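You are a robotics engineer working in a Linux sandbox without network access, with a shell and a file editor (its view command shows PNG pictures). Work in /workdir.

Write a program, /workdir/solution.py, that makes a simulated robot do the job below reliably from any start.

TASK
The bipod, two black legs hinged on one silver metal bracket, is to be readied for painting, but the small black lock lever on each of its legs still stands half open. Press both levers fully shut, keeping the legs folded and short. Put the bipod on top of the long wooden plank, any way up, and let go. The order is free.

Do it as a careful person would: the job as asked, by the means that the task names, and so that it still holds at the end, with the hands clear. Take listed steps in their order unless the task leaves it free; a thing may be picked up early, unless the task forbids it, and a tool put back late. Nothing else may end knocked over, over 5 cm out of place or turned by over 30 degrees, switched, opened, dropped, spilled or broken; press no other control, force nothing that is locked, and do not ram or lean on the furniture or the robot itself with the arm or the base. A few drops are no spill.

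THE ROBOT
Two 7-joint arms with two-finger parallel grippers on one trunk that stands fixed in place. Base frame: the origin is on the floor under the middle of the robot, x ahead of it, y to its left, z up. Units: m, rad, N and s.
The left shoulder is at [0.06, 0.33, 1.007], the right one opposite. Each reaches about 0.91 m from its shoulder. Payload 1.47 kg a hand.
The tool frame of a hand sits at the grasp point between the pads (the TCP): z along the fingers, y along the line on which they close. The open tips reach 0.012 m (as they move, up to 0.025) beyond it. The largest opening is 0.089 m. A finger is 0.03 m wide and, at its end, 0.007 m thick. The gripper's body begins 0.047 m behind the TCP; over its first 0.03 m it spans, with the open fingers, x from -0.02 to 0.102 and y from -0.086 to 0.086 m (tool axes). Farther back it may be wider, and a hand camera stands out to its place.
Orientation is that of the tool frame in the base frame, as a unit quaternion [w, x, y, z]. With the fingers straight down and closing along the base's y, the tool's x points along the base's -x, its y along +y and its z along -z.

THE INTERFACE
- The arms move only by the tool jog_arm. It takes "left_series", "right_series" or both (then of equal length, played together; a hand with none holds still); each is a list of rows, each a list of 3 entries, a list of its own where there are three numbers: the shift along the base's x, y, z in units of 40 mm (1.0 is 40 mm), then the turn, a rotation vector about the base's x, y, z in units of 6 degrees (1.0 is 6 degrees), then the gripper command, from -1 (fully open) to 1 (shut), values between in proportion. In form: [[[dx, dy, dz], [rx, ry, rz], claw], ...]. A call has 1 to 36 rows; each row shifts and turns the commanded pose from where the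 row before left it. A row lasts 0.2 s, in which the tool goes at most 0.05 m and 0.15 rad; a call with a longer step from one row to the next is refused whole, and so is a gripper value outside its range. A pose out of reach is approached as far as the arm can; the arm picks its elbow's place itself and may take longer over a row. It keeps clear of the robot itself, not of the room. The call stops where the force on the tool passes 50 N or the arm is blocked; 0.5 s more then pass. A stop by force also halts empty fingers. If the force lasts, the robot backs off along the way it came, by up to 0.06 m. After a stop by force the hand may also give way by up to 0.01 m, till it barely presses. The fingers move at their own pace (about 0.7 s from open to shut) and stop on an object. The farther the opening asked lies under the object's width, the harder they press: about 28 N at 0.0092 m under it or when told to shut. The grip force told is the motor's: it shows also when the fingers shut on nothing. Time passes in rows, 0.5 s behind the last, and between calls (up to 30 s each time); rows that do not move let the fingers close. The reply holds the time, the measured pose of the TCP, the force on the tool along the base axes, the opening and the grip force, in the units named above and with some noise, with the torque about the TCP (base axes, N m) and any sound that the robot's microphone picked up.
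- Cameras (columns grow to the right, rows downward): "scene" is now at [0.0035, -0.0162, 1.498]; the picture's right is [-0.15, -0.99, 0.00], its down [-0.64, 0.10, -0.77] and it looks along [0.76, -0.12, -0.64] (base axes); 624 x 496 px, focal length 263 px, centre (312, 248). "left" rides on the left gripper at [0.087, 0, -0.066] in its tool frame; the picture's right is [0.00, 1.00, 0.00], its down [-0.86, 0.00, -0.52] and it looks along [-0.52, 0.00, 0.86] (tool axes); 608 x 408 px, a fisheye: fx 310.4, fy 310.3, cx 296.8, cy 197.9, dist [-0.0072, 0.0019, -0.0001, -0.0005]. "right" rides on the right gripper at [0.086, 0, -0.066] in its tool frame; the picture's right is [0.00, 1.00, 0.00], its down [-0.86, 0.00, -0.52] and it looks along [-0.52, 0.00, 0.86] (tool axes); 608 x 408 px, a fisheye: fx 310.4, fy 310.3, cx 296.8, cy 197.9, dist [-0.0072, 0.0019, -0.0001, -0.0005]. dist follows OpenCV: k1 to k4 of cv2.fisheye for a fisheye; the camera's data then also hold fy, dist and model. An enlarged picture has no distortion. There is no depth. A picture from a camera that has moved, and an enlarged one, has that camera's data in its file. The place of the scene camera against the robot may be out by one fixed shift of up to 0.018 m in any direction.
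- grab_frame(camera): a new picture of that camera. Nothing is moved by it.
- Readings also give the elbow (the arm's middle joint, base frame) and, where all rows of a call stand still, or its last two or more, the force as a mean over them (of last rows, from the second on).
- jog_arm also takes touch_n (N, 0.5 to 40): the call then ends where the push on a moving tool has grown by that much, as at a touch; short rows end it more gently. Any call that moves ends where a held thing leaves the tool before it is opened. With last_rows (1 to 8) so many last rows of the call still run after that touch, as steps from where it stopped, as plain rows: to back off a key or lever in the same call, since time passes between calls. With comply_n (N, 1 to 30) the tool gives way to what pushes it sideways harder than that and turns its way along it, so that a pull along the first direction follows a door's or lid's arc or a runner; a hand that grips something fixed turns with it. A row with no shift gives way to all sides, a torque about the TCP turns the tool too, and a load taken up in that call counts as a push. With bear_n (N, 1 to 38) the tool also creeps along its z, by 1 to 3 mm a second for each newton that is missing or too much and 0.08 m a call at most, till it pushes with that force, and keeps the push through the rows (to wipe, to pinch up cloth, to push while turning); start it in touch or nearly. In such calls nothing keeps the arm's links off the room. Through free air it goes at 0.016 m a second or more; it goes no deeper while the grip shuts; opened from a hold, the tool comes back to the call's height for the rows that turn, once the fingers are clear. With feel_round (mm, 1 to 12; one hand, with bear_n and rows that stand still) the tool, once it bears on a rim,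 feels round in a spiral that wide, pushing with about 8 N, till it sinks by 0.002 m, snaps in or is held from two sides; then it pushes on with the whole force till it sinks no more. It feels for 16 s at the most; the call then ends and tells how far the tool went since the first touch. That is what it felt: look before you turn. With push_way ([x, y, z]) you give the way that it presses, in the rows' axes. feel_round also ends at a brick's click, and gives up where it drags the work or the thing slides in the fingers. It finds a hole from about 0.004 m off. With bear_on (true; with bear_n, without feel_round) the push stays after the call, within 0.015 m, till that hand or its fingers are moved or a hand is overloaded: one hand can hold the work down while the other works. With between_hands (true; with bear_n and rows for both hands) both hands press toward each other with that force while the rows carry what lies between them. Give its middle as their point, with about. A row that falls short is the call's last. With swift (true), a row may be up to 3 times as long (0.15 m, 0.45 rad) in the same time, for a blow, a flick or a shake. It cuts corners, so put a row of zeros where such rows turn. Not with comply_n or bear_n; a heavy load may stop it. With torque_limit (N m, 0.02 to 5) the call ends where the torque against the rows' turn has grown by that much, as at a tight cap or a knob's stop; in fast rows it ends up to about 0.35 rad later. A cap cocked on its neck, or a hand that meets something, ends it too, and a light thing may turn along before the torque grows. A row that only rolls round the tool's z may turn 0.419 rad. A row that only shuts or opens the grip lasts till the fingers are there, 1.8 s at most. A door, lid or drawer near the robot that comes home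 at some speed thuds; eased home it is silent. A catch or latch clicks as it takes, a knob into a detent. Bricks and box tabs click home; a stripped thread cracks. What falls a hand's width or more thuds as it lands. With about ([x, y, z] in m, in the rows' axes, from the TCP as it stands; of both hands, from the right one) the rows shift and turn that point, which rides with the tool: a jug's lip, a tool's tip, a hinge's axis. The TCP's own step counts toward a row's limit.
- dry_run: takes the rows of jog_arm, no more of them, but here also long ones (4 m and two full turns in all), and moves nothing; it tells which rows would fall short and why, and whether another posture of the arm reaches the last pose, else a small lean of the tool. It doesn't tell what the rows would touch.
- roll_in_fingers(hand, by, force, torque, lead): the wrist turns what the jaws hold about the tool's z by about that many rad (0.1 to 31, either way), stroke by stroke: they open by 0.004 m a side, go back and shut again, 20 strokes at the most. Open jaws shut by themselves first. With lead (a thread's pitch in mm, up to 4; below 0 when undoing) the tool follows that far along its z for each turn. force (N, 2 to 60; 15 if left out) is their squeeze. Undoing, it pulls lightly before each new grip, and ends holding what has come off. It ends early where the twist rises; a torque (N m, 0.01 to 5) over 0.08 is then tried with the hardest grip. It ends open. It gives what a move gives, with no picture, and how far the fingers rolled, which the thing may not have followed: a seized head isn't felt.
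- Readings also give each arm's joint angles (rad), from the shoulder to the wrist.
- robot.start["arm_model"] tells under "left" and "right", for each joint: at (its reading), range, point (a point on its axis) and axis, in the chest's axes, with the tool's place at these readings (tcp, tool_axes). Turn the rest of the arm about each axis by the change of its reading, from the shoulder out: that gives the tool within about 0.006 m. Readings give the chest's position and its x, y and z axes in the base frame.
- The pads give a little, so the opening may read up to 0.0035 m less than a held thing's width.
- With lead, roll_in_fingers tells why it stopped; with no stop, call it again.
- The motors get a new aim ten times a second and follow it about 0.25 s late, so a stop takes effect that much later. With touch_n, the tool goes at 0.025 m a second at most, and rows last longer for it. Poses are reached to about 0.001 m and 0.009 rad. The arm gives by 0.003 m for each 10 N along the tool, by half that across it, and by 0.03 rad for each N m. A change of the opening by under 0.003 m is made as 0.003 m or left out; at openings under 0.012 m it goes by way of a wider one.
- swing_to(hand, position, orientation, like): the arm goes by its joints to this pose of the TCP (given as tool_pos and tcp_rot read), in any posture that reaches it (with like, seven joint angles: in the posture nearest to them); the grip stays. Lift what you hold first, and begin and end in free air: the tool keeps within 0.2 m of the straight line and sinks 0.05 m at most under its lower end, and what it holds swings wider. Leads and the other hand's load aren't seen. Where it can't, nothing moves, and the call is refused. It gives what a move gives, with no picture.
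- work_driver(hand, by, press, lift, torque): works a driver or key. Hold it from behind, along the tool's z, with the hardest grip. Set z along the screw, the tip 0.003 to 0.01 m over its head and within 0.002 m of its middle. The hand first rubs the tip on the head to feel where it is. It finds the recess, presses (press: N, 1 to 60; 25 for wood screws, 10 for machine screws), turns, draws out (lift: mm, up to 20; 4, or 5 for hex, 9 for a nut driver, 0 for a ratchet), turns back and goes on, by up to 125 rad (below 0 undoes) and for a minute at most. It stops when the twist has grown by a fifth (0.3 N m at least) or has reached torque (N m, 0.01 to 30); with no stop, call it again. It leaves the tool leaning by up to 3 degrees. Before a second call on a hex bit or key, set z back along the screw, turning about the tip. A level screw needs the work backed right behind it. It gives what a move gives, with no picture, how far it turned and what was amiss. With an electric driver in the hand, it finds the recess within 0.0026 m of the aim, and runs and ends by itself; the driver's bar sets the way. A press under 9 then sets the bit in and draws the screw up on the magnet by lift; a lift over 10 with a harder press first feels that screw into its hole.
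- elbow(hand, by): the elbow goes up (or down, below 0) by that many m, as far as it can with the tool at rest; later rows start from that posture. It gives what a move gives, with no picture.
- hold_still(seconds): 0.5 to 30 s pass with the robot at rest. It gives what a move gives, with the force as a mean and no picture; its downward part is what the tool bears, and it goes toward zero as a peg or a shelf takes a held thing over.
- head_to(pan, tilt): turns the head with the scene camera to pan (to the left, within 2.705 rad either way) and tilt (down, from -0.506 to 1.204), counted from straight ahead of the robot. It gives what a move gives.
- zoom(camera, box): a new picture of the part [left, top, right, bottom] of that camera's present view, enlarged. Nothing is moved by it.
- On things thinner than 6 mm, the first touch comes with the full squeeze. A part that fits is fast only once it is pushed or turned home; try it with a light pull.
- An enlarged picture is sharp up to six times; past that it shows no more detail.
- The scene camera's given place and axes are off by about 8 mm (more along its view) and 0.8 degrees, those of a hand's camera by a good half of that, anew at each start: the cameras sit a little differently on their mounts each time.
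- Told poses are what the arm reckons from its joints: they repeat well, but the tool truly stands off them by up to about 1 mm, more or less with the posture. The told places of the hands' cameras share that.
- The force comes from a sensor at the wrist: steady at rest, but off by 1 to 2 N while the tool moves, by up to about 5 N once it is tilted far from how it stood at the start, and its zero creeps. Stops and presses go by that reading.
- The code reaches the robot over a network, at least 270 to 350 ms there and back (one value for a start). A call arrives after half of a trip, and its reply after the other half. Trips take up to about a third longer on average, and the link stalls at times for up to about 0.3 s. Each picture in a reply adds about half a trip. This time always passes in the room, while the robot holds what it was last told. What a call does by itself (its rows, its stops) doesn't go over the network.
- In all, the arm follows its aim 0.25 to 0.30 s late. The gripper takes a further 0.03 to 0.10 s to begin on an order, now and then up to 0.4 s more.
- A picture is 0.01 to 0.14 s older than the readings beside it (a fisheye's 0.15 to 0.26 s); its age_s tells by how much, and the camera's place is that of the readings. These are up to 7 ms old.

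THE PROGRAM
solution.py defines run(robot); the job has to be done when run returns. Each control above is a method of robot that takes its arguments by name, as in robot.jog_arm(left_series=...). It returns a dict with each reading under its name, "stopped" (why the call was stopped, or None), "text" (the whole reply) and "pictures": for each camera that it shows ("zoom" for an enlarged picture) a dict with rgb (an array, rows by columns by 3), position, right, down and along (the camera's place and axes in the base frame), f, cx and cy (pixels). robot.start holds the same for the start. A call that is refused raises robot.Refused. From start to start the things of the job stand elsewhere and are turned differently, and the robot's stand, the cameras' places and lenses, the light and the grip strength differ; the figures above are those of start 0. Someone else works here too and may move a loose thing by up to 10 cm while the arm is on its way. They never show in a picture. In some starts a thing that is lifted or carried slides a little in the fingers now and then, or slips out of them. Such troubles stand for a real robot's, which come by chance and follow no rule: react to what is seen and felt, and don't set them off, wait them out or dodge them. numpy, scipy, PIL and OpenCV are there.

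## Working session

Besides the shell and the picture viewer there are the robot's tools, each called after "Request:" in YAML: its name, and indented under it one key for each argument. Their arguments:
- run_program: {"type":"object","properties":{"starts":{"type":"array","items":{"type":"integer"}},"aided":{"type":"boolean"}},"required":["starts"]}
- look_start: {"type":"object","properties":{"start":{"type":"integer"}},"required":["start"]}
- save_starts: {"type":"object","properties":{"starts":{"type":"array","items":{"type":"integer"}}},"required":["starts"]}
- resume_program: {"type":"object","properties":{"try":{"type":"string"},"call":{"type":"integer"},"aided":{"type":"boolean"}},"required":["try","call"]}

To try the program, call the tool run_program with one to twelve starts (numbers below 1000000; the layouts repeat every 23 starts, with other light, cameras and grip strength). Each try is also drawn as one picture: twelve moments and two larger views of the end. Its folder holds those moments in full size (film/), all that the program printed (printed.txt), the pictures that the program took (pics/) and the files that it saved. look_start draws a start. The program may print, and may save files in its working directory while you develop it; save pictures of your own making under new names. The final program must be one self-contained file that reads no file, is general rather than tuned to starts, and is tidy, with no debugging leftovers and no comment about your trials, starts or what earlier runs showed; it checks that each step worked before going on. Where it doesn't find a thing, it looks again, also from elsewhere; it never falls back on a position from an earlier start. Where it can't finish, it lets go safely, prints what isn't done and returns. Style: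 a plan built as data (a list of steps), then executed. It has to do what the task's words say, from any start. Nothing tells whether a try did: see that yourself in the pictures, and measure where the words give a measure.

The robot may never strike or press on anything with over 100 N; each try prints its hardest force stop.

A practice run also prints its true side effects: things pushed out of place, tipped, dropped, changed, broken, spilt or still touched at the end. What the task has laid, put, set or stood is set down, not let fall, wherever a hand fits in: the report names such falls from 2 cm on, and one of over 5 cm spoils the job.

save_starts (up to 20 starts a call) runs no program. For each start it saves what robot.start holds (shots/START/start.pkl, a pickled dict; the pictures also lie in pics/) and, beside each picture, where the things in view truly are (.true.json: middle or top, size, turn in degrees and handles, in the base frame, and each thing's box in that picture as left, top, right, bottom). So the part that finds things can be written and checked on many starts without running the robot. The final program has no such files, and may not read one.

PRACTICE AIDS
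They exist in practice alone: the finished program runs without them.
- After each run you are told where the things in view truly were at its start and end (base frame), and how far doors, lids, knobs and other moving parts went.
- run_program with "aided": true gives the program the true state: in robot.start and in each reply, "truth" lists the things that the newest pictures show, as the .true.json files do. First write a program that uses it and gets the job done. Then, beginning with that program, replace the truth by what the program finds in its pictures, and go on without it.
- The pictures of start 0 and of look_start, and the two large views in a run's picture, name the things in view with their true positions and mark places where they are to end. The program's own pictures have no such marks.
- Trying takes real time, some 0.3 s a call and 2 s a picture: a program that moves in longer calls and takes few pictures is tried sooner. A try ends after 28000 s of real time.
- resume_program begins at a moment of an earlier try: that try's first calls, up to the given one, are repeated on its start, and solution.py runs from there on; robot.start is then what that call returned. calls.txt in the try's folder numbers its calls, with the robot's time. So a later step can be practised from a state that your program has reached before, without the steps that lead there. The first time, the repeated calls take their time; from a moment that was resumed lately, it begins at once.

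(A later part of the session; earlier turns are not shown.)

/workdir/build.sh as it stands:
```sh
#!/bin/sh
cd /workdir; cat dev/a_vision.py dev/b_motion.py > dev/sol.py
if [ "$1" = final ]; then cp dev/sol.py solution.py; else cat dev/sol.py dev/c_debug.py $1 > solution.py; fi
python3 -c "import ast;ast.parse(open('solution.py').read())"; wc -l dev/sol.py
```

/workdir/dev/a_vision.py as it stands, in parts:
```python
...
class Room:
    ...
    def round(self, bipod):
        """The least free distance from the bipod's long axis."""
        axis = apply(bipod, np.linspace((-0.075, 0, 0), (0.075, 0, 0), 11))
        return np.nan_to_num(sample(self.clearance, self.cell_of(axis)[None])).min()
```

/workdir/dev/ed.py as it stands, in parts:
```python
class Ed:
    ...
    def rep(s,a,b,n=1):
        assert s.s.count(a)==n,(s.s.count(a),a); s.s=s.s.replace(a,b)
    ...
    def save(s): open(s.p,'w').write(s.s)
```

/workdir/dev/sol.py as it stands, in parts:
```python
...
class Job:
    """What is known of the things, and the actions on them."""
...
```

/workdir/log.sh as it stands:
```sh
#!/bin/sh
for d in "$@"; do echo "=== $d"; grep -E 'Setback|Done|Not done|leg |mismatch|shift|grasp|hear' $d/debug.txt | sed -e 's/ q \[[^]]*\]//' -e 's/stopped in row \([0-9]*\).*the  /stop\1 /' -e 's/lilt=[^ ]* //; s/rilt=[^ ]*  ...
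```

```bash
cd /workdir && sed -n 521,1200p dev/b_motion.py; echo ------; cat dev/c_debug.py
```

```text
            arm.park()

    def recover(self):
        """Sets down what a hand may hold, and doubts where the things are."""
        self.plank = self.bipod = None
        for arm in self.arms:
            if arm.loaded:
                self.last_seen["bipod"] = np.array([*arm.pose[:2, 3], BENCH])
                arm.set_down()


# ---------------------------------------------------------------- the plan

Step = namedtuple("Step", "goal done action setbacks")
PLAN = [
    Step("gauge the hand cameras", Job.cameras_gauged, Job.gauge_cameras, 2),
    Step("find the plank", Job.plank_found, Job.find_plank, 2),
    Step("find the bipod", Job.bipod_found, Job.find_bipod, 2),
    Step("bring the levers within reach", Job.levers_in_reach, Job.shift_bipod, 5),
    *(Step(f"shut the {name} lever", partial(Job.lever_shut, name=name), partial(Job.shut_lever, name=name), 5)
      for name in LEGS),
    Step("bring the bipod within reach of the plank", Job.plank_in_reach, Job.shift_bipod, 5),
    Step("lay the bipod on the plank", Job.bipod_on_plank, Job.lay_on_plank, 6),
    Step("take the hands away", Job.hands_clear, Job.withdraw, 3),
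]
MOST_ROUNDS = 70


def attempt(robot, action):
    """Runs an action; tells whether it went as meant."""
    try:
        action()
    except (Setback, robot.Refused) as trouble:
        print(f"Setback: {trouble}")
        return False
    return True


def run(robot):
    """Always works on the first step whose goal does not hold, till none is left."""
    job, setbacks = Job(robot), Counter()
    for _ in range(MOST_ROUNDS):
        step = next((step for step in PLAN if not step.done(job)), None)
        if step is None:
            print("Done: both levers are shut and the bipod lies on the plank.")
            return
        if setbacks[step.goal] >= step.setbacks:
            break
        print(f"Step: {step.goal}")
        if not attempt(robot, partial(step.action, job)):
            setbacks[step.goal] += 1
            attempt(robot, job.recover)
    attempt(robot, job.recover)
    attempt(robot, job.withdraw)
    print("Not done: " + "; ".join(later.goal for later in PLAN[PLAN.index(step):-1]))
------


# ======== development only
_truth = {}
import builtins
_log = open('debug.txt', 'w')
def print(*a):
    builtins.print(*a, file=_log, flush=True)
    if str(a[0]).startswith(('Setback', 'Done', 'Not done')): builtins.print(*a)
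def _note(r):
    t = r.get('truth') if isinstance(r, dict) else None
    if isinstance(t, dict): t = t.get('things', t)
    for a in t or []: _truth[a['name']] = a
def lying(place, yaw): return frame(place, (0, 0, yaw))
def _fmt(p):
    return '(%.3f %.3f %.3f yaw %.0f roll %.0f pitch %.0f)' % (*p[:3, 3], np.degrees(heading(p)), np.degrees(roll_of(p)), np.degrees(np.arcsin(p[2, 0])))
def _tfmt(p):
    return '(%.3f %.3f %.3f yaw %.0f lean %.0f)' % (*p[:3, 3], *np.degrees(tool_angles(p)))
def _state():
    return ' '.join('%s=%s' % (''.join(w[0] for w in k.split()), v.get('now')) for k, v in sorted(_truth.items()) if 'now' in v and 'leg' in k)
_snap = snap
def snap(robot, camera, box=None):
    r = robot.grab_frame(camera=camera) if box is None else robot.zoom(camera=camera, box=box)
    _note(r); return r['pictures'][camera if box is None else 'zoom']
_jog = Arm.jog
def jog(self, rows, **o):
    r = _jog(self, rows, **o)
    extra = [l[:160] for l in self.reading['text'].split('\n') if 'hear' in l or 'reach' in l]
    print('    t%.0f %s %d rows -> %s w %.4f F %s q %s %s %s' % (self.reading['time'], self.side[0], len(rows), _tfmt(self.pose), self.read('grip_width'), self.read('contact_force'), np.round(self.read('joint angles'), 1).tolist(), (self.reading['stopped'] or '')[:90], extra or ''))
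    return r
Arm.jog = jog
_ff = fit_fingers
def fit_fingers(v, t):
    r = _ff(v, t); print('  fingers %.2f' % r.support, ((apply(r.pose, CAMERA) - CAMERA) * 1000).round(1)); return r
_rk = ranked
def ranked(f):
    r = _rk(f)
    if len(r) != 9: print('   fits', [round(x.support, 2) for x in r[:6]], _fmt(r[0].pose))
    return r
_sb = Job.sight_bipod
def sight_bipod(self, arm, near):
    p, v = _sb(self, arm, near)
    if p is not None and 'bipod' in _truth:
        b = _truth['bipod']; P = lying(b['centre'], np.radians(b['yaw'])) @ frame((-0.073, 0, -0.005))
        print('  bipod err', (apply(np.linalg.inv(P) @ p, (0.073, 0, 0)) * 1000 - (73, 0, 0)).round(1), '%.1f' % np.degrees(wrap(heading(p) - heading(P))), 'tilt', b.get('tilt'), _state())
    return p, v
Job.sight_bipod = sight_bipod
_fp = Job.find_plank
def find_plank(self):
    _fp(self); print('  plank', _fmt(self.plank), _truth.get('length of timber', {}).get('centre'), _truth.get('length of timber', {}).get('yaw'), 'head fix', (apply(self.head_error, self.plank[:3, 3]) - self.plank[:3, 3]).round(3))
_pu = Job.plank_under
def plank_under(self, arm, held):
    p = _pu(self, arm, held); print('  plank under', _fmt(p), _truth.get('length of timber', {}).get('centre'), _truth.get('length of timber', {}).get('yaw'), _state()); return p
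Job.plank_under = plank_under
_pk = Job.pick_up
def pick_up(self, grasp, height):
    print('  grasp', grasp.arm.side, HOLDS.index(grasp.hold), round(np.degrees(grasp.turn)), round(np.degrees(grasp.lean)), grasp.clearance, 'height', height); return _pk(self, grasp, height)
Job.pick_up = pick_up
PLAN[1] = PLAN[1]._replace(action=find_plank)
_lm = lever_mismatch
def lever_mismatch(v, p, n):
    r = _lm(v, p, n); print('  mismatch', n, '%.1f' % r); return r
_fl = fit_leg
def fit_leg(v, b, n):
    r = _fl(v, b, n); t = _truth.get(n + ' leg lock lever')
    e = (apply(np.linalg.inv(r.pose), t['pivot']) - LEGS[n].hinge) * 1000 if t else np.zeros(3)
    print('  leg', n, '%.2f' % r.support, 'moved', ((apply(np.linalg.inv(b) @ r.pose, LEGS[n].hinge) - LEGS[n].hinge) * 1000).round(1), 'true pivot off', e.round(1)); return r
_ps = plan_shift
def plan_shift(arms, bipod, plank, room, levers):
    cv2.imwrite('room_%d.png' % int(arms[0].reading['time'] + arms[1].reading['time']), (room.clearance * 2000).clip(0, 255).astype(np.uint8))
    r = _ps(arms, bipod, plank, room, levers); print('  shift', r and _fmt(r[1]), levers); return r
```

```bash
cd /workdir && cat dev/ed.py && python3 - <<'E'
import sys; sys.path.insert(0,'dev')
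from ed import Ed
e=Ed('dev/b_motion.py')
e.rep('Job.levers_in_reach, Job.shift_bipod, 5)','Job.levers_in_reach, Job.shift_bipod, 8)')
e.rep('Job.plank_in_reach, Job.shift_bipod, 5)','Job.plank_in_reach, Job.shift_bipod, 8)')
e.rep('Job.lay_on_plank, 6)','Job.lay_on_plank, 10)')
e.rep('MOST_ROUNDS = 70','MOST_ROUNDS = 100')
e.save()
e=Ed('dev/c_debug.py')
e.rep('[round(x.support, 2) for x in r[:6]]','[round(float(x.support), 2) for x in r[:6]]')
e.save()
E
./build.sh
```

```text
class Ed:
    def __init__(s,p): s.p=p; s.s=open(p).read()
    def rep(s,a,b,n=1):
        assert s.s.count(a)==n,(s.s.count(a),a); s.s=s.s.replace(a,b)
    def span(s,a,b,new):
        i=s.s.index(a); j=s.s.index(b,i); s.s=s.s[:i]+new+s.s[j:]
    def save(s): open(s.p,'w').write(s.s)
1076 dev/sol.py
```

Request:
run_program:
  starts: [7,9,11]
  aided: true

```text
start 7: the program ran to its end; ended at 155 s after 87 calls; force stops 0; side effects: none; picture: runs/012_start7/film.png
truly, at the start (base frame, m): left leg lock lever middle [0.933, 0.257, 0.825], turned to 45.0 degrees (shut 0.0, open 80.0); right leg lock lever middle [0.897, 0.276, 0.833], turned to 45.0 degrees (shut 0.0, open 80.0); bipod middle [0.871, 0.17, 0.82], turned -112.0 degrees; length of timber middle [0.682, -0.172, 0.819], turned -106.0 degrees
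truly, at the end (base frame, m): left leg lock lever middle [0.713, -0.148, 0.861], turned to -0.0 degrees (shut 0.0, open 80.0); right leg lock lever middle [0.677, -0.133, 0.866], turned to -0.0 degrees (shut 0.0, open 80.0); bipod middle [0.664, -0.242, 0.858], turned -106.0 degrees; length of timber middle [0.682, -0.172, 0.819], turned -106.0 degrees
truly, parts that move: left leg lock lever turns from 0 (shut) to 80 (open) degrees: 45 at the start, -0 to 45 on the way, -0 at the end; right leg lock lever turns from 0 (shut) to 80 (open) degrees: 45 at the start, -0 to 45 on the way, -0 at the end; drill trigger slides from 0 (shut) to 9 (open) mm: -0 at the start, -0 to -0 on the way, -0 at the end; direction switch slides from 0 (shut) to 8 (open) mm: 0 at the start, 0 to 0 on the way, 0 at the end; lock-on button slides from 0 (shut) to 3 (open) mm: -0 at the start, -0 to -0 on the way, -0 at the end; right bipod leg turns from 0 (shut) to 90 (open) degrees: -0.1 at the start, -1.8 to -0 on the way, -0.2 at the end; right inner leg tube slides from 0 (shut) to 85 (open) mm: -0 at the start, -0 to -0 on the way, 0 at the end; left bipod leg turns from 0 (shut) to 90 (open) degrees: -0.1 at the start, -0.2 to -0.1 on the way, -0.2 at the end
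Done: both levers are shut and the bipod lies on the plank.

start 9: the program ran to its end; ended at 113 s after 70 calls; force stops 0; side effects: none; picture: runs/012_start9/film.png
truly, at the start (base frame, m): left leg lock lever middle [0.69, 0.11, 0.825], turned to 45.0 degrees (shut 0.0, open 80.0); right leg lock lever middle [0.659, 0.084, 0.833], turned to 45.0 degrees (shut 0.0, open 80.0); bipod middle [0.749, 0.021, 0.82], turned -44.0 degrees; length of timber middle [0.568, -0.32, 0.819], turned 67.0 degrees; right swivel foot middle [0.627, 0.116, 0.815], turned to 26.5 degrees (shut -32.0, open 32.0); left swivel foot middle [0.65, 0.134, 0.813], turned to -7.7 degrees (shut -32.0, open 32.0); right inner leg tube middle [0.683, 0.066, 0.816], slid to -0.0 (shut 0.0, open 0.085); right bipod leg middle [0.689, 0.06, 0.817], turned to -0.1 degrees (shut 0.0, open 90.0); left inner leg tube middle [0.704, 0.082, 0.814], slid to -0.0 (shut 0.0, open 0.085); left bipod leg middle [0.71, 0.076, 0.814], turned to -0.1 degrees (shut 0.0, open 90.0)
truly, at the end (base frame, m): left leg lock lever middle [0.6, -0.3, 0.861], turned to -0.0 degrees (shut 0.0, open 80.0); right leg lock lever middle [0.566, -0.28, 0.866], turned to -0.0 degrees (shut 0.0, open 80.0); bipod middle [0.539, -0.386, 0.858], turned -113.0 degrees; length of timber middle [0.568, -0.32, 0.819], turned 67.0 degrees; silver screw point middle [0.537, -0.39, 0.857], slid to 0.0063 (shut 0.0, open 0.007); gold pivot screw middle [0.521, -0.378, 0.851], turned to -0.0 degrees (shut 0.0, open 1720.0); gold screw point middle [0.533, -0.383, 0.855], slid to -0.0 (shut 0.0, open 0.007); silver pivot screw middle [0.549, -0.395, 0.853], turned to 1620.0 degrees (shut 0.0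, open 1720.0); right bipod leg middle [0.555, -0.317, 0.855], turned to -0.2 degrees (shut 0.0, open 90.0); left bipod leg middle [0.576, -0.33, 0.852], turned to -0.1 degrees (shut 0.0, open 90.0); right inner leg tube middle [0.558, -0.308, 0.854], slid to 0.0 (shut 0.0, open 0.085); left inner leg tube middle [0.579, -0.323, 0.852], slid to -0.0 (shut 0.0, open 0.085)
truly, parts that move: left leg lock lever turns from 0 (shut) to 80 (open) degrees: 45 at the start, 0 to 45 on the way, -0 at the end; right leg lock lever turns from 0 (shut) to 80 (open) degrees: 45 at the start, -0 to 45 on the way, -0 at the end; right swivel foot turns from -32 (shut) to 32 (open) degrees: 26.5 at the start, 25.1 to 26.5 on the way, 25.2 at the end; left swivel foot turns from -32 (shut) to 32 (open) degrees: -7.7 at the start, -8.8 to -7.7 on the way, -8.3 at the end; right inner leg tube slides from 0 (shut) to 85 (open) mm: -0 at the start, -0 to -0 on the way, 0 at the end; right bipod leg turns from 0 (shut) to 90 (open) degrees: -0.1 at the start, -1.5 to -0.1 on the way, -0.2 at the end; left inner leg tube slides from 0 (shut) to 85 (open) mm: -0 at the start, -0 to -0 on the way, -0 at the end; left bipod leg turns from 0 (shut) to 90 (open) degrees: -0.1 at the start, -0.1 to -0.1 on the way, -0.1 at the end
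Done: both levers are shut and the bipod lies on the plank.

start 11: the program ran to its end; ended at 144 s after 83 calls; force stops 0; side effects: none; picture: runs/012_start11/film.png
truly, at the start (base frame, m): left leg lock lever middle [0.641, 0.262, 0.825], turned to 45.0 degrees (shut 0.0, open 80.0); right leg lock lever middle [0.665, 0.229, 0.833], turned to 45.0 degrees (shut 0.0, open 80.0); bipod middle [0.734, 0.314, 0.82], turned 42.0 degrees; length of timber middle [0.744, 0.049, 0.819], turned -144.0 degrees; left swivel foot middle [0.614, 0.223, 0.813], turned to -7.7 degrees (shut -32.0, open 32.0); right swivel foot middle [0.63, 0.199, 0.815], turned to 26.5 degrees (shut -32.0, open 32.0); left inner leg tube middle [0.67, 0.273, 0.814], slid to -0.0 (shut 0.0, open 0.085); left bipod leg middle [0.676, 0.279, 0.814], turned to -0.1 degrees (shut 0.0, open 90.0); right inner leg tube middle [0.684, 0.251, 0.816], slid to -0.0 (shut 0.0, open 0.085); right bipod leg middle [0.69, 0.257, 0.817], turned to -0.1 degrees (shut 0.0, open 90.0); spare rubber foot middle [0.75, 0.435, 0.808], turned -90.0 degrees; spare rubber foot middle [0.735, 0.475, 0.808], turned -50.0 degrees
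truly, at the end (base frame, m): left leg lock lever middle [0.708, 0.047, 0.861], turned to 0.0 degrees (shut 0.0, open 80.0); right leg lock lever middle [0.726, 0.015, 0.867], turned to -0.0 degrees (shut 0.0, open 80.0); bipod middle [0.804, 0.091, 0.859], turned 36.0 degrees; length of timber middle [0.744, 0.049, 0.819], turned -144.0 degrees; vice screw bar middle [0.36, 0.92, 0.846], turned to 0.0 degrees (shut 0.0, open 200.0); vice jaw middle [0.448, 0.92, 0.864], slid to 0.0 (shut 0.0, open 0.08)
truly, parts that move: left leg lock lever turns from 0 (shut) to 80 (open) degrees: 45 at the start, 0 to 45 on the way, 0 at the end; right leg lock lever turns from 0 (shut) to 80 (open) degrees: 45 at the start, -0 to 45 on the way, -0 at the end; left swivel foot turns from -32 (shut) to 32 (open) degrees: -7.7 at the start, -13.3 to -7.7 on the way, -13.1 at the end; right swivel foot turns from -32 (shut) to 32 (open) degrees: 26.5 at the start, 25.4 to 30.7 on the way, 28.7 at the end; left inner leg tube slides from 0 (shut) to 85 (open) mm: -0 at the start, -0 to -0 on the way, 0 at the end; left bipod leg turns from 0 (shut) to 90 (open) degrees: -0.1 at the start, -3 to -0.1 on the way, -3 at the end; right inner leg tube slides from 0 (shut) to 85 (open) mm: -0 at the start, -0 to -0 on the way, -0 at the end; right bipod leg turns from 0 (shut) to 90 (open) degrees: -0.1 at the start, -3 to -0.1 on the way, -2.8 at the end
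Setback: the left arm was stopped in row 4 (left hand): the held thing left the tool; the commanded pose is now the measured one
Done: both levers are shut and the bipod lies on the plank.
```

View /workdir/runs/012_start7/film.png

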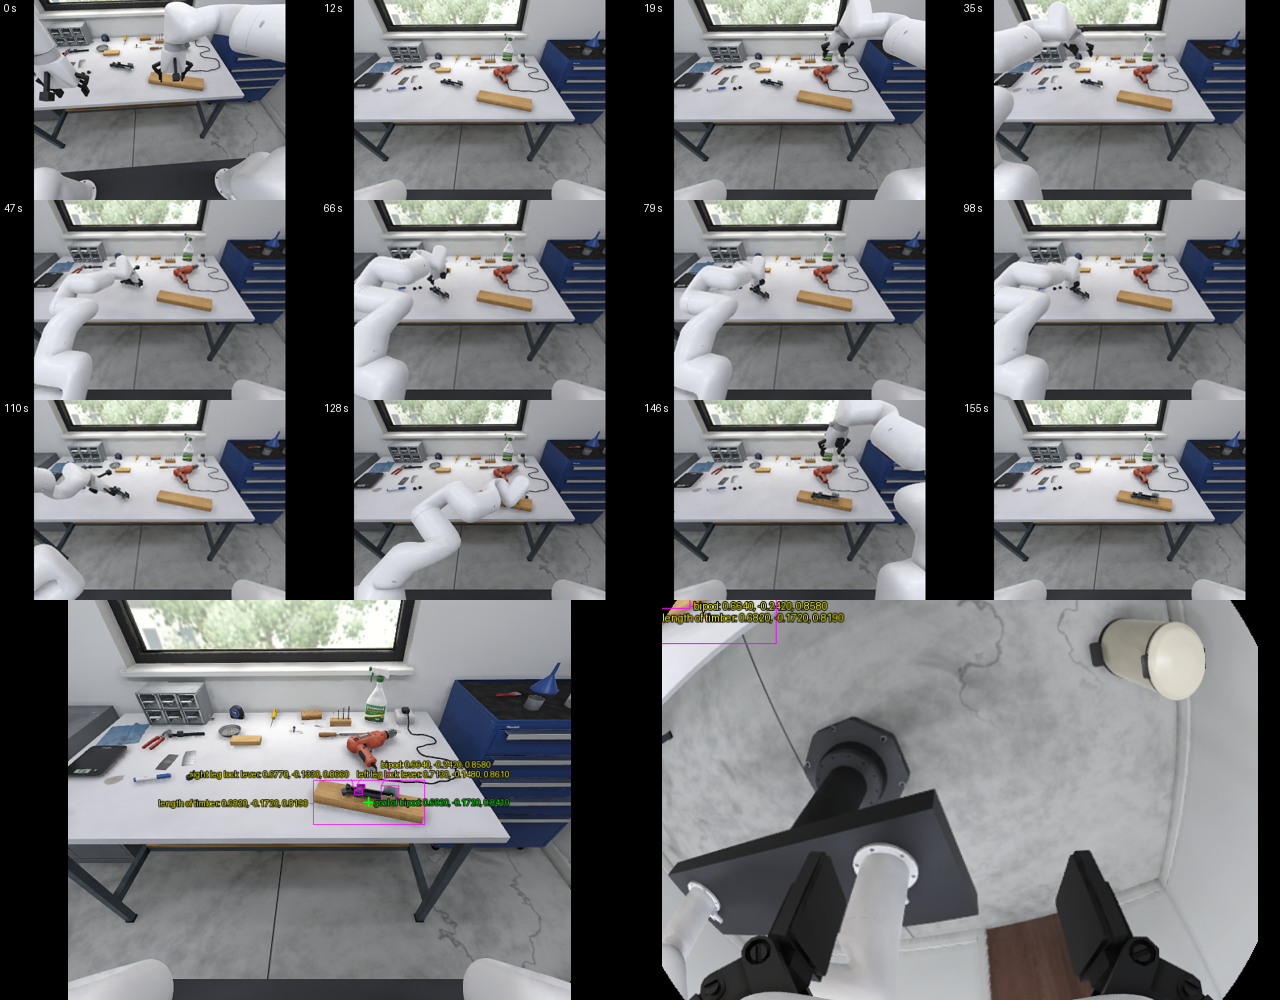

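```bash
cd /workdir && ./log.sh runs/012_start7 runs/012_start9 runs/012_start11
```

```text
=== runs/012_start7
  shift (0.774 0.311 0.815 yaw -132 roll 0 pitch -0) ['left', 'right']
  grasp left 3 90 25 0.004 height 0.8
  leg left 0.74 moved [0.2 1.2 0. ] true pivot off [-0.  -1.5  0.6]
    t79 l 12 rows -> (0.809 0.321 0.855 yaw 47 lean 25) w 0.0000 F [-0.4, 0.0, 1.3]  ['heard: click']
  leg left 1.00 moved [-0.1  1.4  0.1] true pivot off [-0.1 -1.8 -0.5]
  mismatch left 0.2
  leg right 0.92 moved [-0.  -0.4 -0.2] true pivot off [-0.2 -0.7  0.1]
    t98 l 12 rows -> (0.781 0.351 0.860 yaw 48 lean 25) w 0.0000 F [-0.7, 0.2, 0.9] stop12 ['heard: click']
  leg right 1.00 moved [ 0.3 -0.7  0.3] true pivot off [-0.1 -0.8 -0.4]
  mismatch right 0.4
  grasp left 3 90 35 0.004 height 0.8380000000000001
Done: both levers are shut and the bipod lies on the plank.
=== runs/012_start9
  leg left 0.75 moved [-0.3  1.   0. ] true pivot off [-0.1 -0.1  0.6]
    t43 l 13 rows -> (0.692 0.099 0.851 yaw -44 lean -0) w 0.0000 F [-0.3, 0.6, 0.8]  ['heard: click']
  leg left 0.99 moved [0.2 1.  0.1] true pivot off [-0.3  0.8 -0.5]
  mismatch left 0.0
  leg right 0.93 moved [-0.7 -0.5 -0.1] true pivot off [-0.9  1.2 -0. ]
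    t61 l 12 rows -> (0.661 0.070 0.853 yaw -44 lean -0) w 0.0000 F [0.0, -1.0, 2.3]  ['heard: click']
  leg right 0.97 moved [-0.4 -1.   0.1] true pivot off [-0.9  1.7 -0.3]
  mismatch right 0.0
  grasp right 3 90 15 0.004 height 0.8380000000000001
Done: both levers are shut and the bipod lies on the plank.
=== runs/012_start11
  leg left 0.79 moved [0.  0.6 0. ] true pivot off [0.1 0.7 0.5]
    t48 l 12 rows -> (0.653 0.262 0.851 yaw 42 lean -0) w 0.0000 F [0.2, -0.1, 0.5]  ['heard: click']
  leg left 1.00 moved [-0.   1.1  0.1] true pivot off [ 0.2  0.6 -0.5]
  mismatch left 0.0
  leg right 0.90 moved [-0.4 -0.6 -0. ] true pivot off [-1.   1.6 -0.1]
    t68 l 12 rows -> (0.679 0.230 0.854 yaw 42 lean -0) w 0.0000 F [0.9, -0.5, 1.9]  ['heard: click']
  leg right 0.98 moved [-0.4 -1.2  0.1] true pivot off [-1.1  1.2 -0.3]
  mismatch right 0.0
  grasp left 0 0 25 0.004 height 0.8380000000000001
Setback: the left arm was stopped in row 4 (left hand): the held thing left the tool; the commanded pose is now the measured one
  grasp left 0 0 25 0.004 height 0.8380000000000001
Done: both levers are shut and the bipod lies on the plank.
```

Request:
run_program:
  starts: [23,24,25,26,27,29,31,33,51]
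  aided: true

```text
start 23: the program ran to its end; ended at 108 s after 69 calls; force stops 0; side effects: none; picture: runs/013_start23/film.png
truly, at the start (base frame, m): left leg lock lever middle [0.657, 0.269, 0.825], turned to 45.0 degrees (shut 0.0, open 80.0); right leg lock lever middle [0.67, 0.23, 0.833], turned to 45.0 degrees (shut 0.0, open 80.0); bipod middle [0.761, 0.29, 0.82], turned 25.0 degrees; length of timber middle [0.582, -0.166, 0.819], turned -67.0 degrees; right swivel foot middle [0.628, 0.212, 0.815], turned to 26.5 degrees (shut -32.0, open 32.0); left swivel foot middle [0.62, 0.24, 0.813], turned to -7.7 degrees (shut -32.0, open 32.0); left inner leg tube middle [0.688, 0.271, 0.814], slid to -0.0 (shut 0.0, open 0.085); right inner leg tube middle [0.694, 0.245, 0.816], slid to -0.0 (shut 0.0, open 0.085); left bipod leg middle [0.695, 0.274, 0.814], turned to -0.1 degrees (shut 0.0, open 90.0); right bipod leg middle [0.702, 0.249, 0.817], turned to -0.1 degrees (shut 0.0, open 90.0)
truly, at the end (base frame, m): left leg lock lever middle [0.588, -0.129, 0.862], turned to -0.0 degrees (shut 0.0, open 80.0); right leg lock lever middle [0.552, -0.139, 0.867], turned to -0.0 degrees (shut 0.0, open 80.0); bipod middle [0.61, -0.232, 0.859], turned -66.0 degrees; length of timber middle [0.582, -0.166, 0.819], turned -67.0 degrees; vice screw bar middle [0.41, 0.92, 0.846], turned to 0.0 degrees (shut 0.0, open 200.0)
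truly, parts that move: left leg lock lever turns from 0 (shut) to 80 (open) degrees: 45 at the start, -0 to 45 on the way, -0 at the end; right leg lock lever turns from 0 (shut) to 80 (open) degrees: 45 at the start, -0 to 45 on the way, -0 at the end; right swivel foot turns from -32 (shut) to 32 (open) degrees: 26.5 at the start, 24.2 to 26.5 on the way, 24.5 at the end; left swivel foot turns from -32 (shut) to 32 (open) degrees: -7.7 at the start, -10.1 to -7.7 on the way, -10.1 at the end; left inner leg tube slides from 0 (shut) to 85 (open) mm: -0 at the start, -0 to -0 on the way, 0 at the end; right inner leg tube slides from 0 (shut) to 85 (open) mm: -0 at the start, -0 to -0 on the way, -0 at the end; left bipod leg turns from 0 (shut) to 90 (open) degrees: -0.1 at the start, -3 to -0.1 on the way, -3 at the end; right bipod leg turns from 0 (shut) to 90 (open) degrees: -0.1 at the start, -3 to -0.1 on the way, -3 at the end
Done: both levers are shut and the bipod lies on the plank.

start 24: the program ran to its end; ended at 146 s after 86 calls; force stops 0; side effects: none; picture: runs/013_start24/film.png
truly, at the start (base frame, m): left leg lock lever middle [0.856, 0.171, 0.825], turned to 45.0 degrees (shut 0.0, open 80.0); right leg lock lever middle [0.845, 0.21, 0.833], turned to 45.0 degrees (shut 0.0, open 80.0); bipod middle [0.751, 0.153, 0.82], turned -158.0 degrees; length of timber middle [0.641, 0.0, 0.819], turned 180.0 degrees; spare rubber foot middle [0.785, 0.475, 0.808], turned -50.0 degrees; spare rubber foot middle [0.8, 0.435, 0.808], turned -90.0 degrees
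truly, at the end (base frame, m): left leg lock lever middle [0.671, -0.022, 0.861], turned to 0.0 degrees (shut 0.0, open 80.0); right leg lock lever middle [0.676, 0.015, 0.866], turned to -0.0 degrees (shut 0.0, open 80.0); bipod middle [0.567, -0.001, 0.859], turned 180.0 degrees; length of timber middle [0.641, 0.0, 0.819], turned 180.0 degrees
truly, parts that move: left leg lock lever turns from 0 (shut) to 80 (open) degrees: 45 at the start, 0 to 45 on the way, 0 at the end; right leg lock lever turns from 0 (shut) to 80 (open) degrees: 45 at the start, -0 to 45 on the way, -0 at the end; gold pivot screw turns from 0 (shut) to 1720 (open) degrees: -0 at the start, -0 to -0 on the way, -0 at the end; vice screw bar turns from 0 (shut) to 200 (open) degrees: 0 at the start, 0 to 0 on the way, 0 at the end; left bipod leg turns from 0 (shut) to 90 (open) degrees: -0.1 at the start, -3 to -0.1 on the way, -3 at the end; right bipod leg turns from 0 (shut) to 90 (open) degrees: -0.1 at the start, -3 to -0.1 on the way, -3 at the end; left inner leg tube slides from 0 (shut) to 85 (open) mm: -0 at the start, -0 to -0 on the way, 0 at the end; right inner leg tube slides from 0 (shut) to 85 (open) mm: -0 at the start, -0 to 0.1 on the way, 0.1 at the end
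Done: both levers are shut and the bipod lies on the plank.

start 25: the program ran to its end; ended at 107 s after 67 calls; force stops 0; side effects: none; picture: runs/013_start25/film.png
truly, at the start (base frame, m): left leg lock lever middle [0.68, 0.269, 0.825], turned to 45.0 degrees (shut 0.0, open 80.0); right leg lock lever middle [0.659, 0.234, 0.833], turned to 45.0 degrees (shut 0.0, open 80.0); bipod middle [0.764, 0.204, 0.82], turned -25.0 degrees; length of timber middle [0.836, 0.05, 0.819], turned -171.0 degrees; right swivel foot middle [0.618, 0.255, 0.815], turned to 26.5 degrees (shut -32.0, open 32.0); left swivel foot middle [0.634, 0.279, 0.813], turned to -7.7 degrees (shut -32.0, open 32.0); right inner leg tube middle [0.687, 0.225, 0.816], slid to -0.0 (shut 0.0, open 0.085); left inner leg tube middle [0.702, 0.247, 0.814], slid to -0.0 (shut 0.0, open 0.085); right bipod leg middle [0.695, 0.222, 0.817], turned to -0.1 degrees (shut 0.0, open 90.0); left bipod leg middle [0.709, 0.243, 0.814], turned to -0.1 degrees (shut 0.0, open 90.0)
truly, at the end (base frame, m): left leg lock lever middle [0.78, 0.062, 0.862], turned to -0.0 degrees (shut 0.0, open 80.0); right leg lock lever middle [0.781, 0.025, 0.867], turned to -0.0 degrees (shut 0.0, open 80.0); bipod middle [0.886, 0.057, 0.859], turned 9.0 degrees; length of timber middle [0.836, 0.05, 0.819], turned -171.0 degrees
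truly, parts that move: left leg lock lever turns from 0 (shut) to 80 (open) degrees: 45 at the start, -0 to 45 on the way, -0 at the end; right leg lock lever turns from 0 (shut) to 80 (open) degrees: 45 at the start, -0 to 45 on the way, -0 at the end; right swivel foot turns from -32 (shut) to 32 (open) degrees: 26.5 at the start, 22.2 to 26.5 on the way, 22.2 at the end; left swivel foot turns from -32 (shut) to 32 (open) degrees: -7.7 at the start, -10.9 to -7.7 on the way, -10.9 at the end; right inner leg tube slides from 0 (shut) to 85 (open) mm: -0 at the start, -0 to -0 on the way, -0 at the end; left inner leg tube slides from 0 (shut) to 85 (open) mm: -0 at the start, -0 to -0 on the way, -0 at the end; right bipod leg turns from 0 (shut) to 90 (open) degrees: -0.1 at the start, -3 to -0.1 on the way, -3 at the end; left bipod leg turns from 0 (shut) to 90 (open) degrees: -0.1 at the start, -3 to -0.1 on the way, -3 at the end
Done: both levers are shut and the bipod lies on the plank.

start 26: the program ran to its end; ended at 142 s after 84 calls; force stops 0; side effects: none; picture: runs/013_start26/film.png
truly, at the start (base frame, m): left leg lock lever middle [0.75, 0.151, 0.825], turned to 45.0 degrees (shut 0.0, open 80.0); right leg lock lever middle [0.777, 0.119, 0.833], turned to 45.0 degrees (shut 0.0, open 80.0); bipod middle [0.84, 0.209, 0.82], turned 46.0 degrees; length of timber middle [0.634, 0.014, 0.819], turned -174.0 degrees; left swivel foot middle [0.726, 0.111, 0.813], turned to -7.7 degrees (shut -32.0, open 32.0); right swivel foot middle [0.744, 0.088, 0.815], turned to 26.5 degrees (shut -32.0, open 32.0)
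truly, at the end (base frame, m): left leg lock lever middle [0.6, 0.029, 0.861], turned to 0.0 degrees (shut 0.0, open 80.0); right leg lock lever middle [0.599, -0.008, 0.866], turned to -0.0 degrees (shut 0.0, open 80.0); bipod middle [0.706, 0.02, 0.859], turned 6.0 degrees; length of timber middle [0.634, 0.014, 0.819], turned -174.0 degrees; vice screw bar middle [0.36, 0.92, 0.846], turned to 0.0 degrees (shut 0.0, open 200.0); vice jaw middle [0.449, 0.92, 0.864], slid to 0.0 (shut 0.0, open 0.08)
truly, parts that move: left leg lock lever turns from 0 (shut) to 80 (open) degrees: 45 at the start, 0 to 45 on the way, 0 at the end; right leg lock lever turns from 0 (shut) to 80 (open) degrees: 45 at the start, -0 to 45 on the way, -0 at the end; left swivel foot turns from -32 (shut) to 32 (open) degrees: -7.7 at the start, -13.2 to -7.7 on the way, -13.1 at the end; right swivel foot turns from -32 (shut) to 32 (open) degrees: 26.5 at the start, 22.5 to 26.5 on the way, 22.7 at the end; vice jaw slides from 0 (shut) to 80 (open) mm: 0 at the start, 0 to 0 on the way, 0 at the end; right inner leg tube slides from 0 (shut) to 85 (open) mm: -0 at the start, -0 to -0 on the way, -0 at the end; left inner leg tube slides from 0 (shut) to 85 (open) mm: -0 at the start, -0 to -0 on the way, 0 at the end; right bipod leg turns from 0 (shut) to 90 (open) degrees: -0.1 at the start, -3 to -0.1 on the way, -3 at the end
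Done: both levers are shut and the bipod lies on the plank.

start 27: the program ran to its end; ended at 121 s after 70 calls; force stops 0; side effects: none; picture: runs/013_start27/film.png
truly, at the start (base frame, m): left leg lock lever middle [0.826, 0.358, 0.825], turned to 45.0 degrees (shut 0.0, open 80.0); right leg lock lever middle [0.83, 0.399, 0.833], turned to 45.0 degrees (shut 0.0, open 80.0); bipod middle [0.722, 0.381, 0.82], turned -179.0 degrees; length of timber middle [0.674, -0.015, 0.819], turned -179.0 degrees
truly, at the end (base frame, m): left leg lock lever middle [0.704, -0.035, 0.861], turned to 0.0 degrees (shut 0.0, open 80.0); right leg lock lever middle [0.708, 0.001, 0.866], turned to -0.0 degrees (shut 0.0, open 80.0); bipod middle [0.6, -0.016, 0.859], turned -179.0 degrees; length of timber middle [0.674, -0.015, 0.819], turned -179.0 degrees
truly, parts that move: left leg lock lever turns from 0 (shut) to 80 (open) degrees: 45 at the start, 0 to 45 on the way, 0 at the end; right leg lock lever turns from 0 (shut) to 80 (open) degrees: 45 at the start, -0 to 45 on the way, -0 at the end; silver pivot screw turns from 0 (shut) to 1720 (open) degrees: 1620 at the start, 1620 to 1620 on the way, 1620 at the end; drill trigger slides from 0 (shut) to 9 (open) mm: -0 at the start, -0 to -0 on the way, -0 at the end; direction switch slides from 0 (shut) to 8 (open) mm: 0 at the start, 0 to 0 on the way, 0 at the end; lock-on button slides from 0 (shut) to 3 (open) mm: -0 at the start, -0 to -0 on the way, -0 at the end; right bipod leg turns from 0 (shut) to 90 (open) degrees: -0.1 at the start, -3 to -0 on the way, -3 at the end; right inner leg tube slides from 0 (shut) to 85 (open) mm: -0 at the start, -0 to -0 on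 the way, 0 at the end
Done: both levers are shut and the bipod lies on the plank.

start 29: the program ran to its end; ended at 185 s after 105 calls; force stops 0; side effects: none; picture: runs/013_start29/film.png
truly, at the start (base frame, m): left leg lock lever middle [0.757, 0.14, 0.825], turned to 45.0 degrees (shut 0.0, open 80.0); right leg lock lever middle [0.789, 0.115, 0.833], turned to 45.0 degrees (shut 0.0, open 80.0); bipod middle [0.832, 0.216, 0.82], turned 58.0 degrees; length of timber middle [0.654, -0.008, 0.819], turned -20.0 degrees; left swivel foot middle [0.742, 0.096, 0.813], turned to -7.7 degrees (shut -32.0, open 32.0)
truly, at the end (base frame, m): left leg lock lever middle [0.633, 0.024, 0.86], turned to 0.0 degrees (shut 0.0, open 80.0); right leg lock lever middle [0.616, -0.009, 0.866], turned to -0.0 degrees (shut 0.0, open 80.0); bipod middle [0.723, -0.031, 0.859], turned -20.0 degrees; length of timber middle [0.654, -0.008, 0.819], turned -20.0 degrees; vice screw bar middle [0.41, 0.92, 0.846], turned to 0.0 degrees (shut 0.0, open 200.0)
truly, parts that move: left leg lock lever turns from 0 (shut) to 80 (open) degrees: 45 at the start, 0 to 45 on the way, 0 at the end; right leg lock lever turns from 0 (shut) to 80 (open) degrees: 45 at the start, -0 to 45 on the way, -0 at the end; left swivel foot turns from -32 (shut) to 32 (open) degrees: -7.7 at the start, -25.4 to -7.4 on the way, -25.2 at the end; vice screw bar turns from 0 (shut) to 200 (open) degrees: 0 at the start, 0 to 0 on the way, 0 at the end; right swivel foot turns from -32 (shut) to 32 (open) degrees: 26.5 at the start, 15.9 to 26.6 on the way, 15.9 at the end; right inner leg tube slides from 0 (shut) to 85 (open) mm: -0 at the start, -0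 to -0 on the way, -0 at the end; left inner leg tube slides from 0 (shut) to 85 (open) mm: -0 at the start, -0 to -0 on the way, 0 at the end; right bipod leg turns from 0 (shut) to 90 (open) degrees: -0.1 at the start, -3 to -0.1 on the way, -2.7 at the end
Setback: the left arm was stopped in row 4 (left hand): the held thing left the tool; the commanded pose is now the measured one
Done: both levers are shut and the bipod lies on the plank.

start 31: the program ran to its end; ended at 119 s after 71 calls; force stops 0; side effects: none; picture: runs/013_start31/film.png
truly, at the start (base frame, m): left leg lock lever middle [0.701, 0.029, 0.825], turned to 45.0 degrees (shut 0.0, open 80.0); right leg lock lever middle [0.728, -0.002, 0.833], turned to 45.0 degrees (shut 0.0, open 80.0); bipod middle [0.789, 0.089, 0.82], turned 47.0 degrees; length of timber middle [0.637, -0.27, 0.819], turned -85.0 degrees; left swivel foot middle [0.677, -0.012, 0.813], turned to -7.7 degrees (shut -32.0, open 32.0)
truly, at the end (base frame, m): left leg lock lever middle [0.615, -0.252, 0.862], turned to -0.0 degrees (shut 0.0, open 80.0); right leg lock lever middle [0.652, -0.254, 0.867], turned to -0.0 degrees (shut 0.0, open 80.0); bipod middle [0.629, -0.146, 0.859], turned 94.0 degrees; length of timber middle [0.637, -0.27, 0.819], turned -85.0 degrees; vice screw bar middle [0.41, 0.92, 0.846], turned to 0.0 degrees (shut 0.0, open 200.0)
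truly, parts that move: left leg lock lever turns from 0 (shut) to 80 (open) degrees: 45 at the start, -0 to 45 on the way, -0 at the end; right leg lock lever turns from 0 (shut) to 80 (open) degrees: 45 at the start, -0 to 45 on the way, -0 at the end; left swivel foot turns from -32 (shut) to 32 (open) degrees: -7.7 at the start, -11 to -7.7 on the way, -11 at the end; vice screw bar turns from 0 (shut) to 200 (open) degrees: 0 at the start, 0 to 0 on the way, 0 at the end; drill trigger slides from 0 (shut) to 9 (open) mm: -0 at the start, -0 to -0 on the way, -0 at the end; right swivel foot turns from -32 (shut) to 32 (open) degrees: 26.5 at the start, 20.9 to 26.5 on the way, 21.1 at the end; direction switch slides from 0 (shut) to 8 (open) mm: 0 at the start, 0 to 0 on the way, 0 at the end; lock-on button slides from 0 (shut) to 3 (open) mm: -0 at the start, -0 to -0 on the way, -0 at the end
Done: both levers are shut and the bipod lies on the plank.

start 33: the program ran to its end; ended at 189 s after 106 calls; force stops 0; side effects: none; picture: runs/013_start33/film.png
truly, at the start (base frame, m): left leg lock lever middle [0.718, 0.367, 0.825], turned to 45.0 degrees (shut 0.0, open 80.0); right leg lock lever middle [0.695, 0.334, 0.833], turned to 45.0 degrees (shut 0.0, open 80.0); bipod middle [0.798, 0.297, 0.82], turned -28.0 degrees; length of timber middle [0.781, -0.04, 0.819], turned 163.0 degrees; right swivel foot middle [0.656, 0.357, 0.815], turned to 26.5 degrees (shut -32.0, open 32.0); left swivel foot middle [0.673, 0.38, 0.813], turned to -7.7 degrees (shut -32.0, open 32.0); right inner leg tube middle [0.722, 0.323, 0.816], slid to -0.0 (shut 0.0, open 0.085); right bipod leg middle [0.73, 0.319, 0.817], turned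 to -0.1 degrees (shut 0.0, open 90.0); left inner leg tube middle [0.739, 0.343, 0.814], slid to -0.0 (shut 0.0, open 0.085); left bipod leg middle [0.746, 0.34, 0.814], turned to -0.1 degrees (shut 0.0, open 90.0)
truly, at the end (base frame, m): left leg lock lever middle [0.736, -0.002, 0.86], turned to 0.0 degrees (shut 0.0, open 80.0); right leg lock lever middle [0.721, -0.036, 0.864], turned to -0.0 degrees (shut 0.0, open 80.0); bipod middle [0.829, -0.053, 0.859], turned -17.0 degrees; length of timber middle [0.781, -0.04, 0.819], turned 163.0 degrees
truly, parts that move: left leg lock lever turns from 0 (shut) to 80 (open) degrees: 45 at the start, 0 to 45 on the way, 0 at the end; right leg lock lever turns from 0 (shut) to 80 (open) degrees: 45 at the start, -0 to 45 on the way, -0 at the end; right swivel foot turns from -32 (shut) to 32 (open) degrees: 26.5 at the start, -6.9 to 26.5 on the way, -6.6 at the end; left swivel foot turns from -32 (shut) to 32 (open) degrees: -7.7 at the start, -24.8 to -7.7 on the way, -24.6 at the end; right inner leg tube slides from 0 (shut) to 85 (open) mm: -0 at the start, -0 to -0 on the way, 0 at the end; right bipod leg turns from 0 (shut) to 90 (open) degrees: -0.1 at the start, -3 to -0.1 on the way, -3 at the end; left inner leg tube slides from 0 (shut) to 85 (open) mm: -0 at the start, -0 to -0 on the way, -0 at the end; left bipod leg turns from 0 (shut) to 90 (open) degrees: -0.1 at the start, -2.6 to -0.1 on the way, -2.6 at the end
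Setback: the left arm was stopped in row 9 (left hand): the held thing left the tool; the commanded pose is now the measured one
Setback: the left arm was stopped in row 4 (left hand): the held thing left the tool; the commanded pose is now the measured one
Done: both levers are shut and the bipod lies on the plank.

start 51: the program ran to its end; ended at 121 s after 71 calls; force stops 0; side effects: none; picture: runs/013_start51/film.png
truly, at the start (base frame, m): left leg lock lever middle [0.666, 0.006, 0.825], turned to 45.0 degrees (shut 0.0, open 80.0); right leg lock lever middle [0.637, -0.024, 0.833], turned to 45.0 degrees (shut 0.0, open 80.0); bipod middle [0.733, -0.077, 0.82], turned -38.0 degrees; length of timber middle [0.523, -0.322, 0.819], turned -64.0 degrees; right swivel foot middle [0.602, 0.005, 0.815], turned to 26.5 degrees (shut -32.0, open 32.0); right inner leg tube middle [0.662, -0.039, 0.816], slid to -0.0 (shut 0.0, open 0.085); right bipod leg middle [0.67, -0.044, 0.817], turned to -0.1 degrees (shut 0.0, open 90.0); left swivel foot middle [0.623, 0.025, 0.813], turned to -7.7 degrees (shut -32.0, open 32.0); left inner leg tube middle [0.682, -0.021, 0.814], slid to -0.0 (shut 0.0, open 0.085); left bipod leg middle [0.688, -0.026, 0.814], turned to -0.1 degrees (shut 0.0, open 90.0)
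truly, at the end (base frame, m): left leg lock lever middle [0.528, -0.283, 0.861], turned to -0.0 degrees (shut 0.0, open 80.0); right leg lock lever middle [0.493, -0.295, 0.866], turned to -0.0 degrees (shut 0.0, open 80.0); bipod middle [0.556, -0.385, 0.859], turned -63.0 degrees; length of timber middle [0.523, -0.322, 0.819], turned -64.0 degrees; gold pivot screw middle [0.538, -0.393, 0.852], turned to -0.0 degrees (shut 0.0, open 1720.0); gold screw point middle [0.55, -0.388, 0.856], slid to -0.0 (shut 0.0, open 0.007); silver screw point middle [0.558, -0.389, 0.857], slid to 0.0063 (shut 0.0, open 0.007); right bipod leg middle [0.514, -0.328, 0.855], turned to -3.0 degrees (shut 0.0, open 90.0); right inner leg tube middle [0.509, -0.32, 0.855], slid to -0.0 (shut 0.0, open 0.085); silver pivot screw middle [0.569, -0.383, 0.854], turned to 1620.0 degrees (shut 0.0, open 1720.0); left bipod leg middle [0.537, -0.321, 0.853], turned to -3.0 degrees (shut 0.0, open 90.0); left inner leg tube middle [0.533, -0.314, 0.852], slid to 0.0 (shut 0.0, open 0.085); right ball joint middle [0.477, -0.257, 0.855], turned to 12.3 degrees (shut -30.0, open 30.0); right swivel foot middle [0.474, -0.254, 0.853], turned to 19.7 degrees (shut -32.0, open 32.0); left swivel foot middle [0.5, -0.246, 0.851], turned to -14.4 degrees (shut -32.0, open 32.0)
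truly, parts that move: left leg lock lever turns from 0 (shut) to 80 (open) degrees: 45 at the start, -0 to 45 on the way, -0 at the end; right leg lock lever turns from 0 (shut) to 80 (open) degrees: 45 at the start, -0 to 45 on the way, -0 at the end; right swivel foot turns from -32 (shut) to 32 (open) degrees: 26.5 at the start, 19.7 to 26.5 on the way, 19.7 at the end; right inner leg tube slides from 0 (shut) to 85 (open) mm: -0 at the start, -0 to -0 on the way, -0 at the end; right bipod leg turns from 0 (shut) to 90 (open) degrees: -0.1 at the start, -3 to -0.1 on the way, -3 at the end; left swivel foot turns from -32 (shut) to 32 (open) degrees: -7.7 at the start, -14.4 to -7.7 on the way, -14.4 at the end; left inner leg tube slides from 0 (shut) to 85 (open) mm: -0 at the start, -0 to -0 on the way, 0 at the end; left bipod leg turns from 0 (shut) to 90 (open) degrees: -0.1 at the start, -3 to -0.1 on the way, -3 at the end
Done: both levers are shut and the bipod lies on the plank.
```

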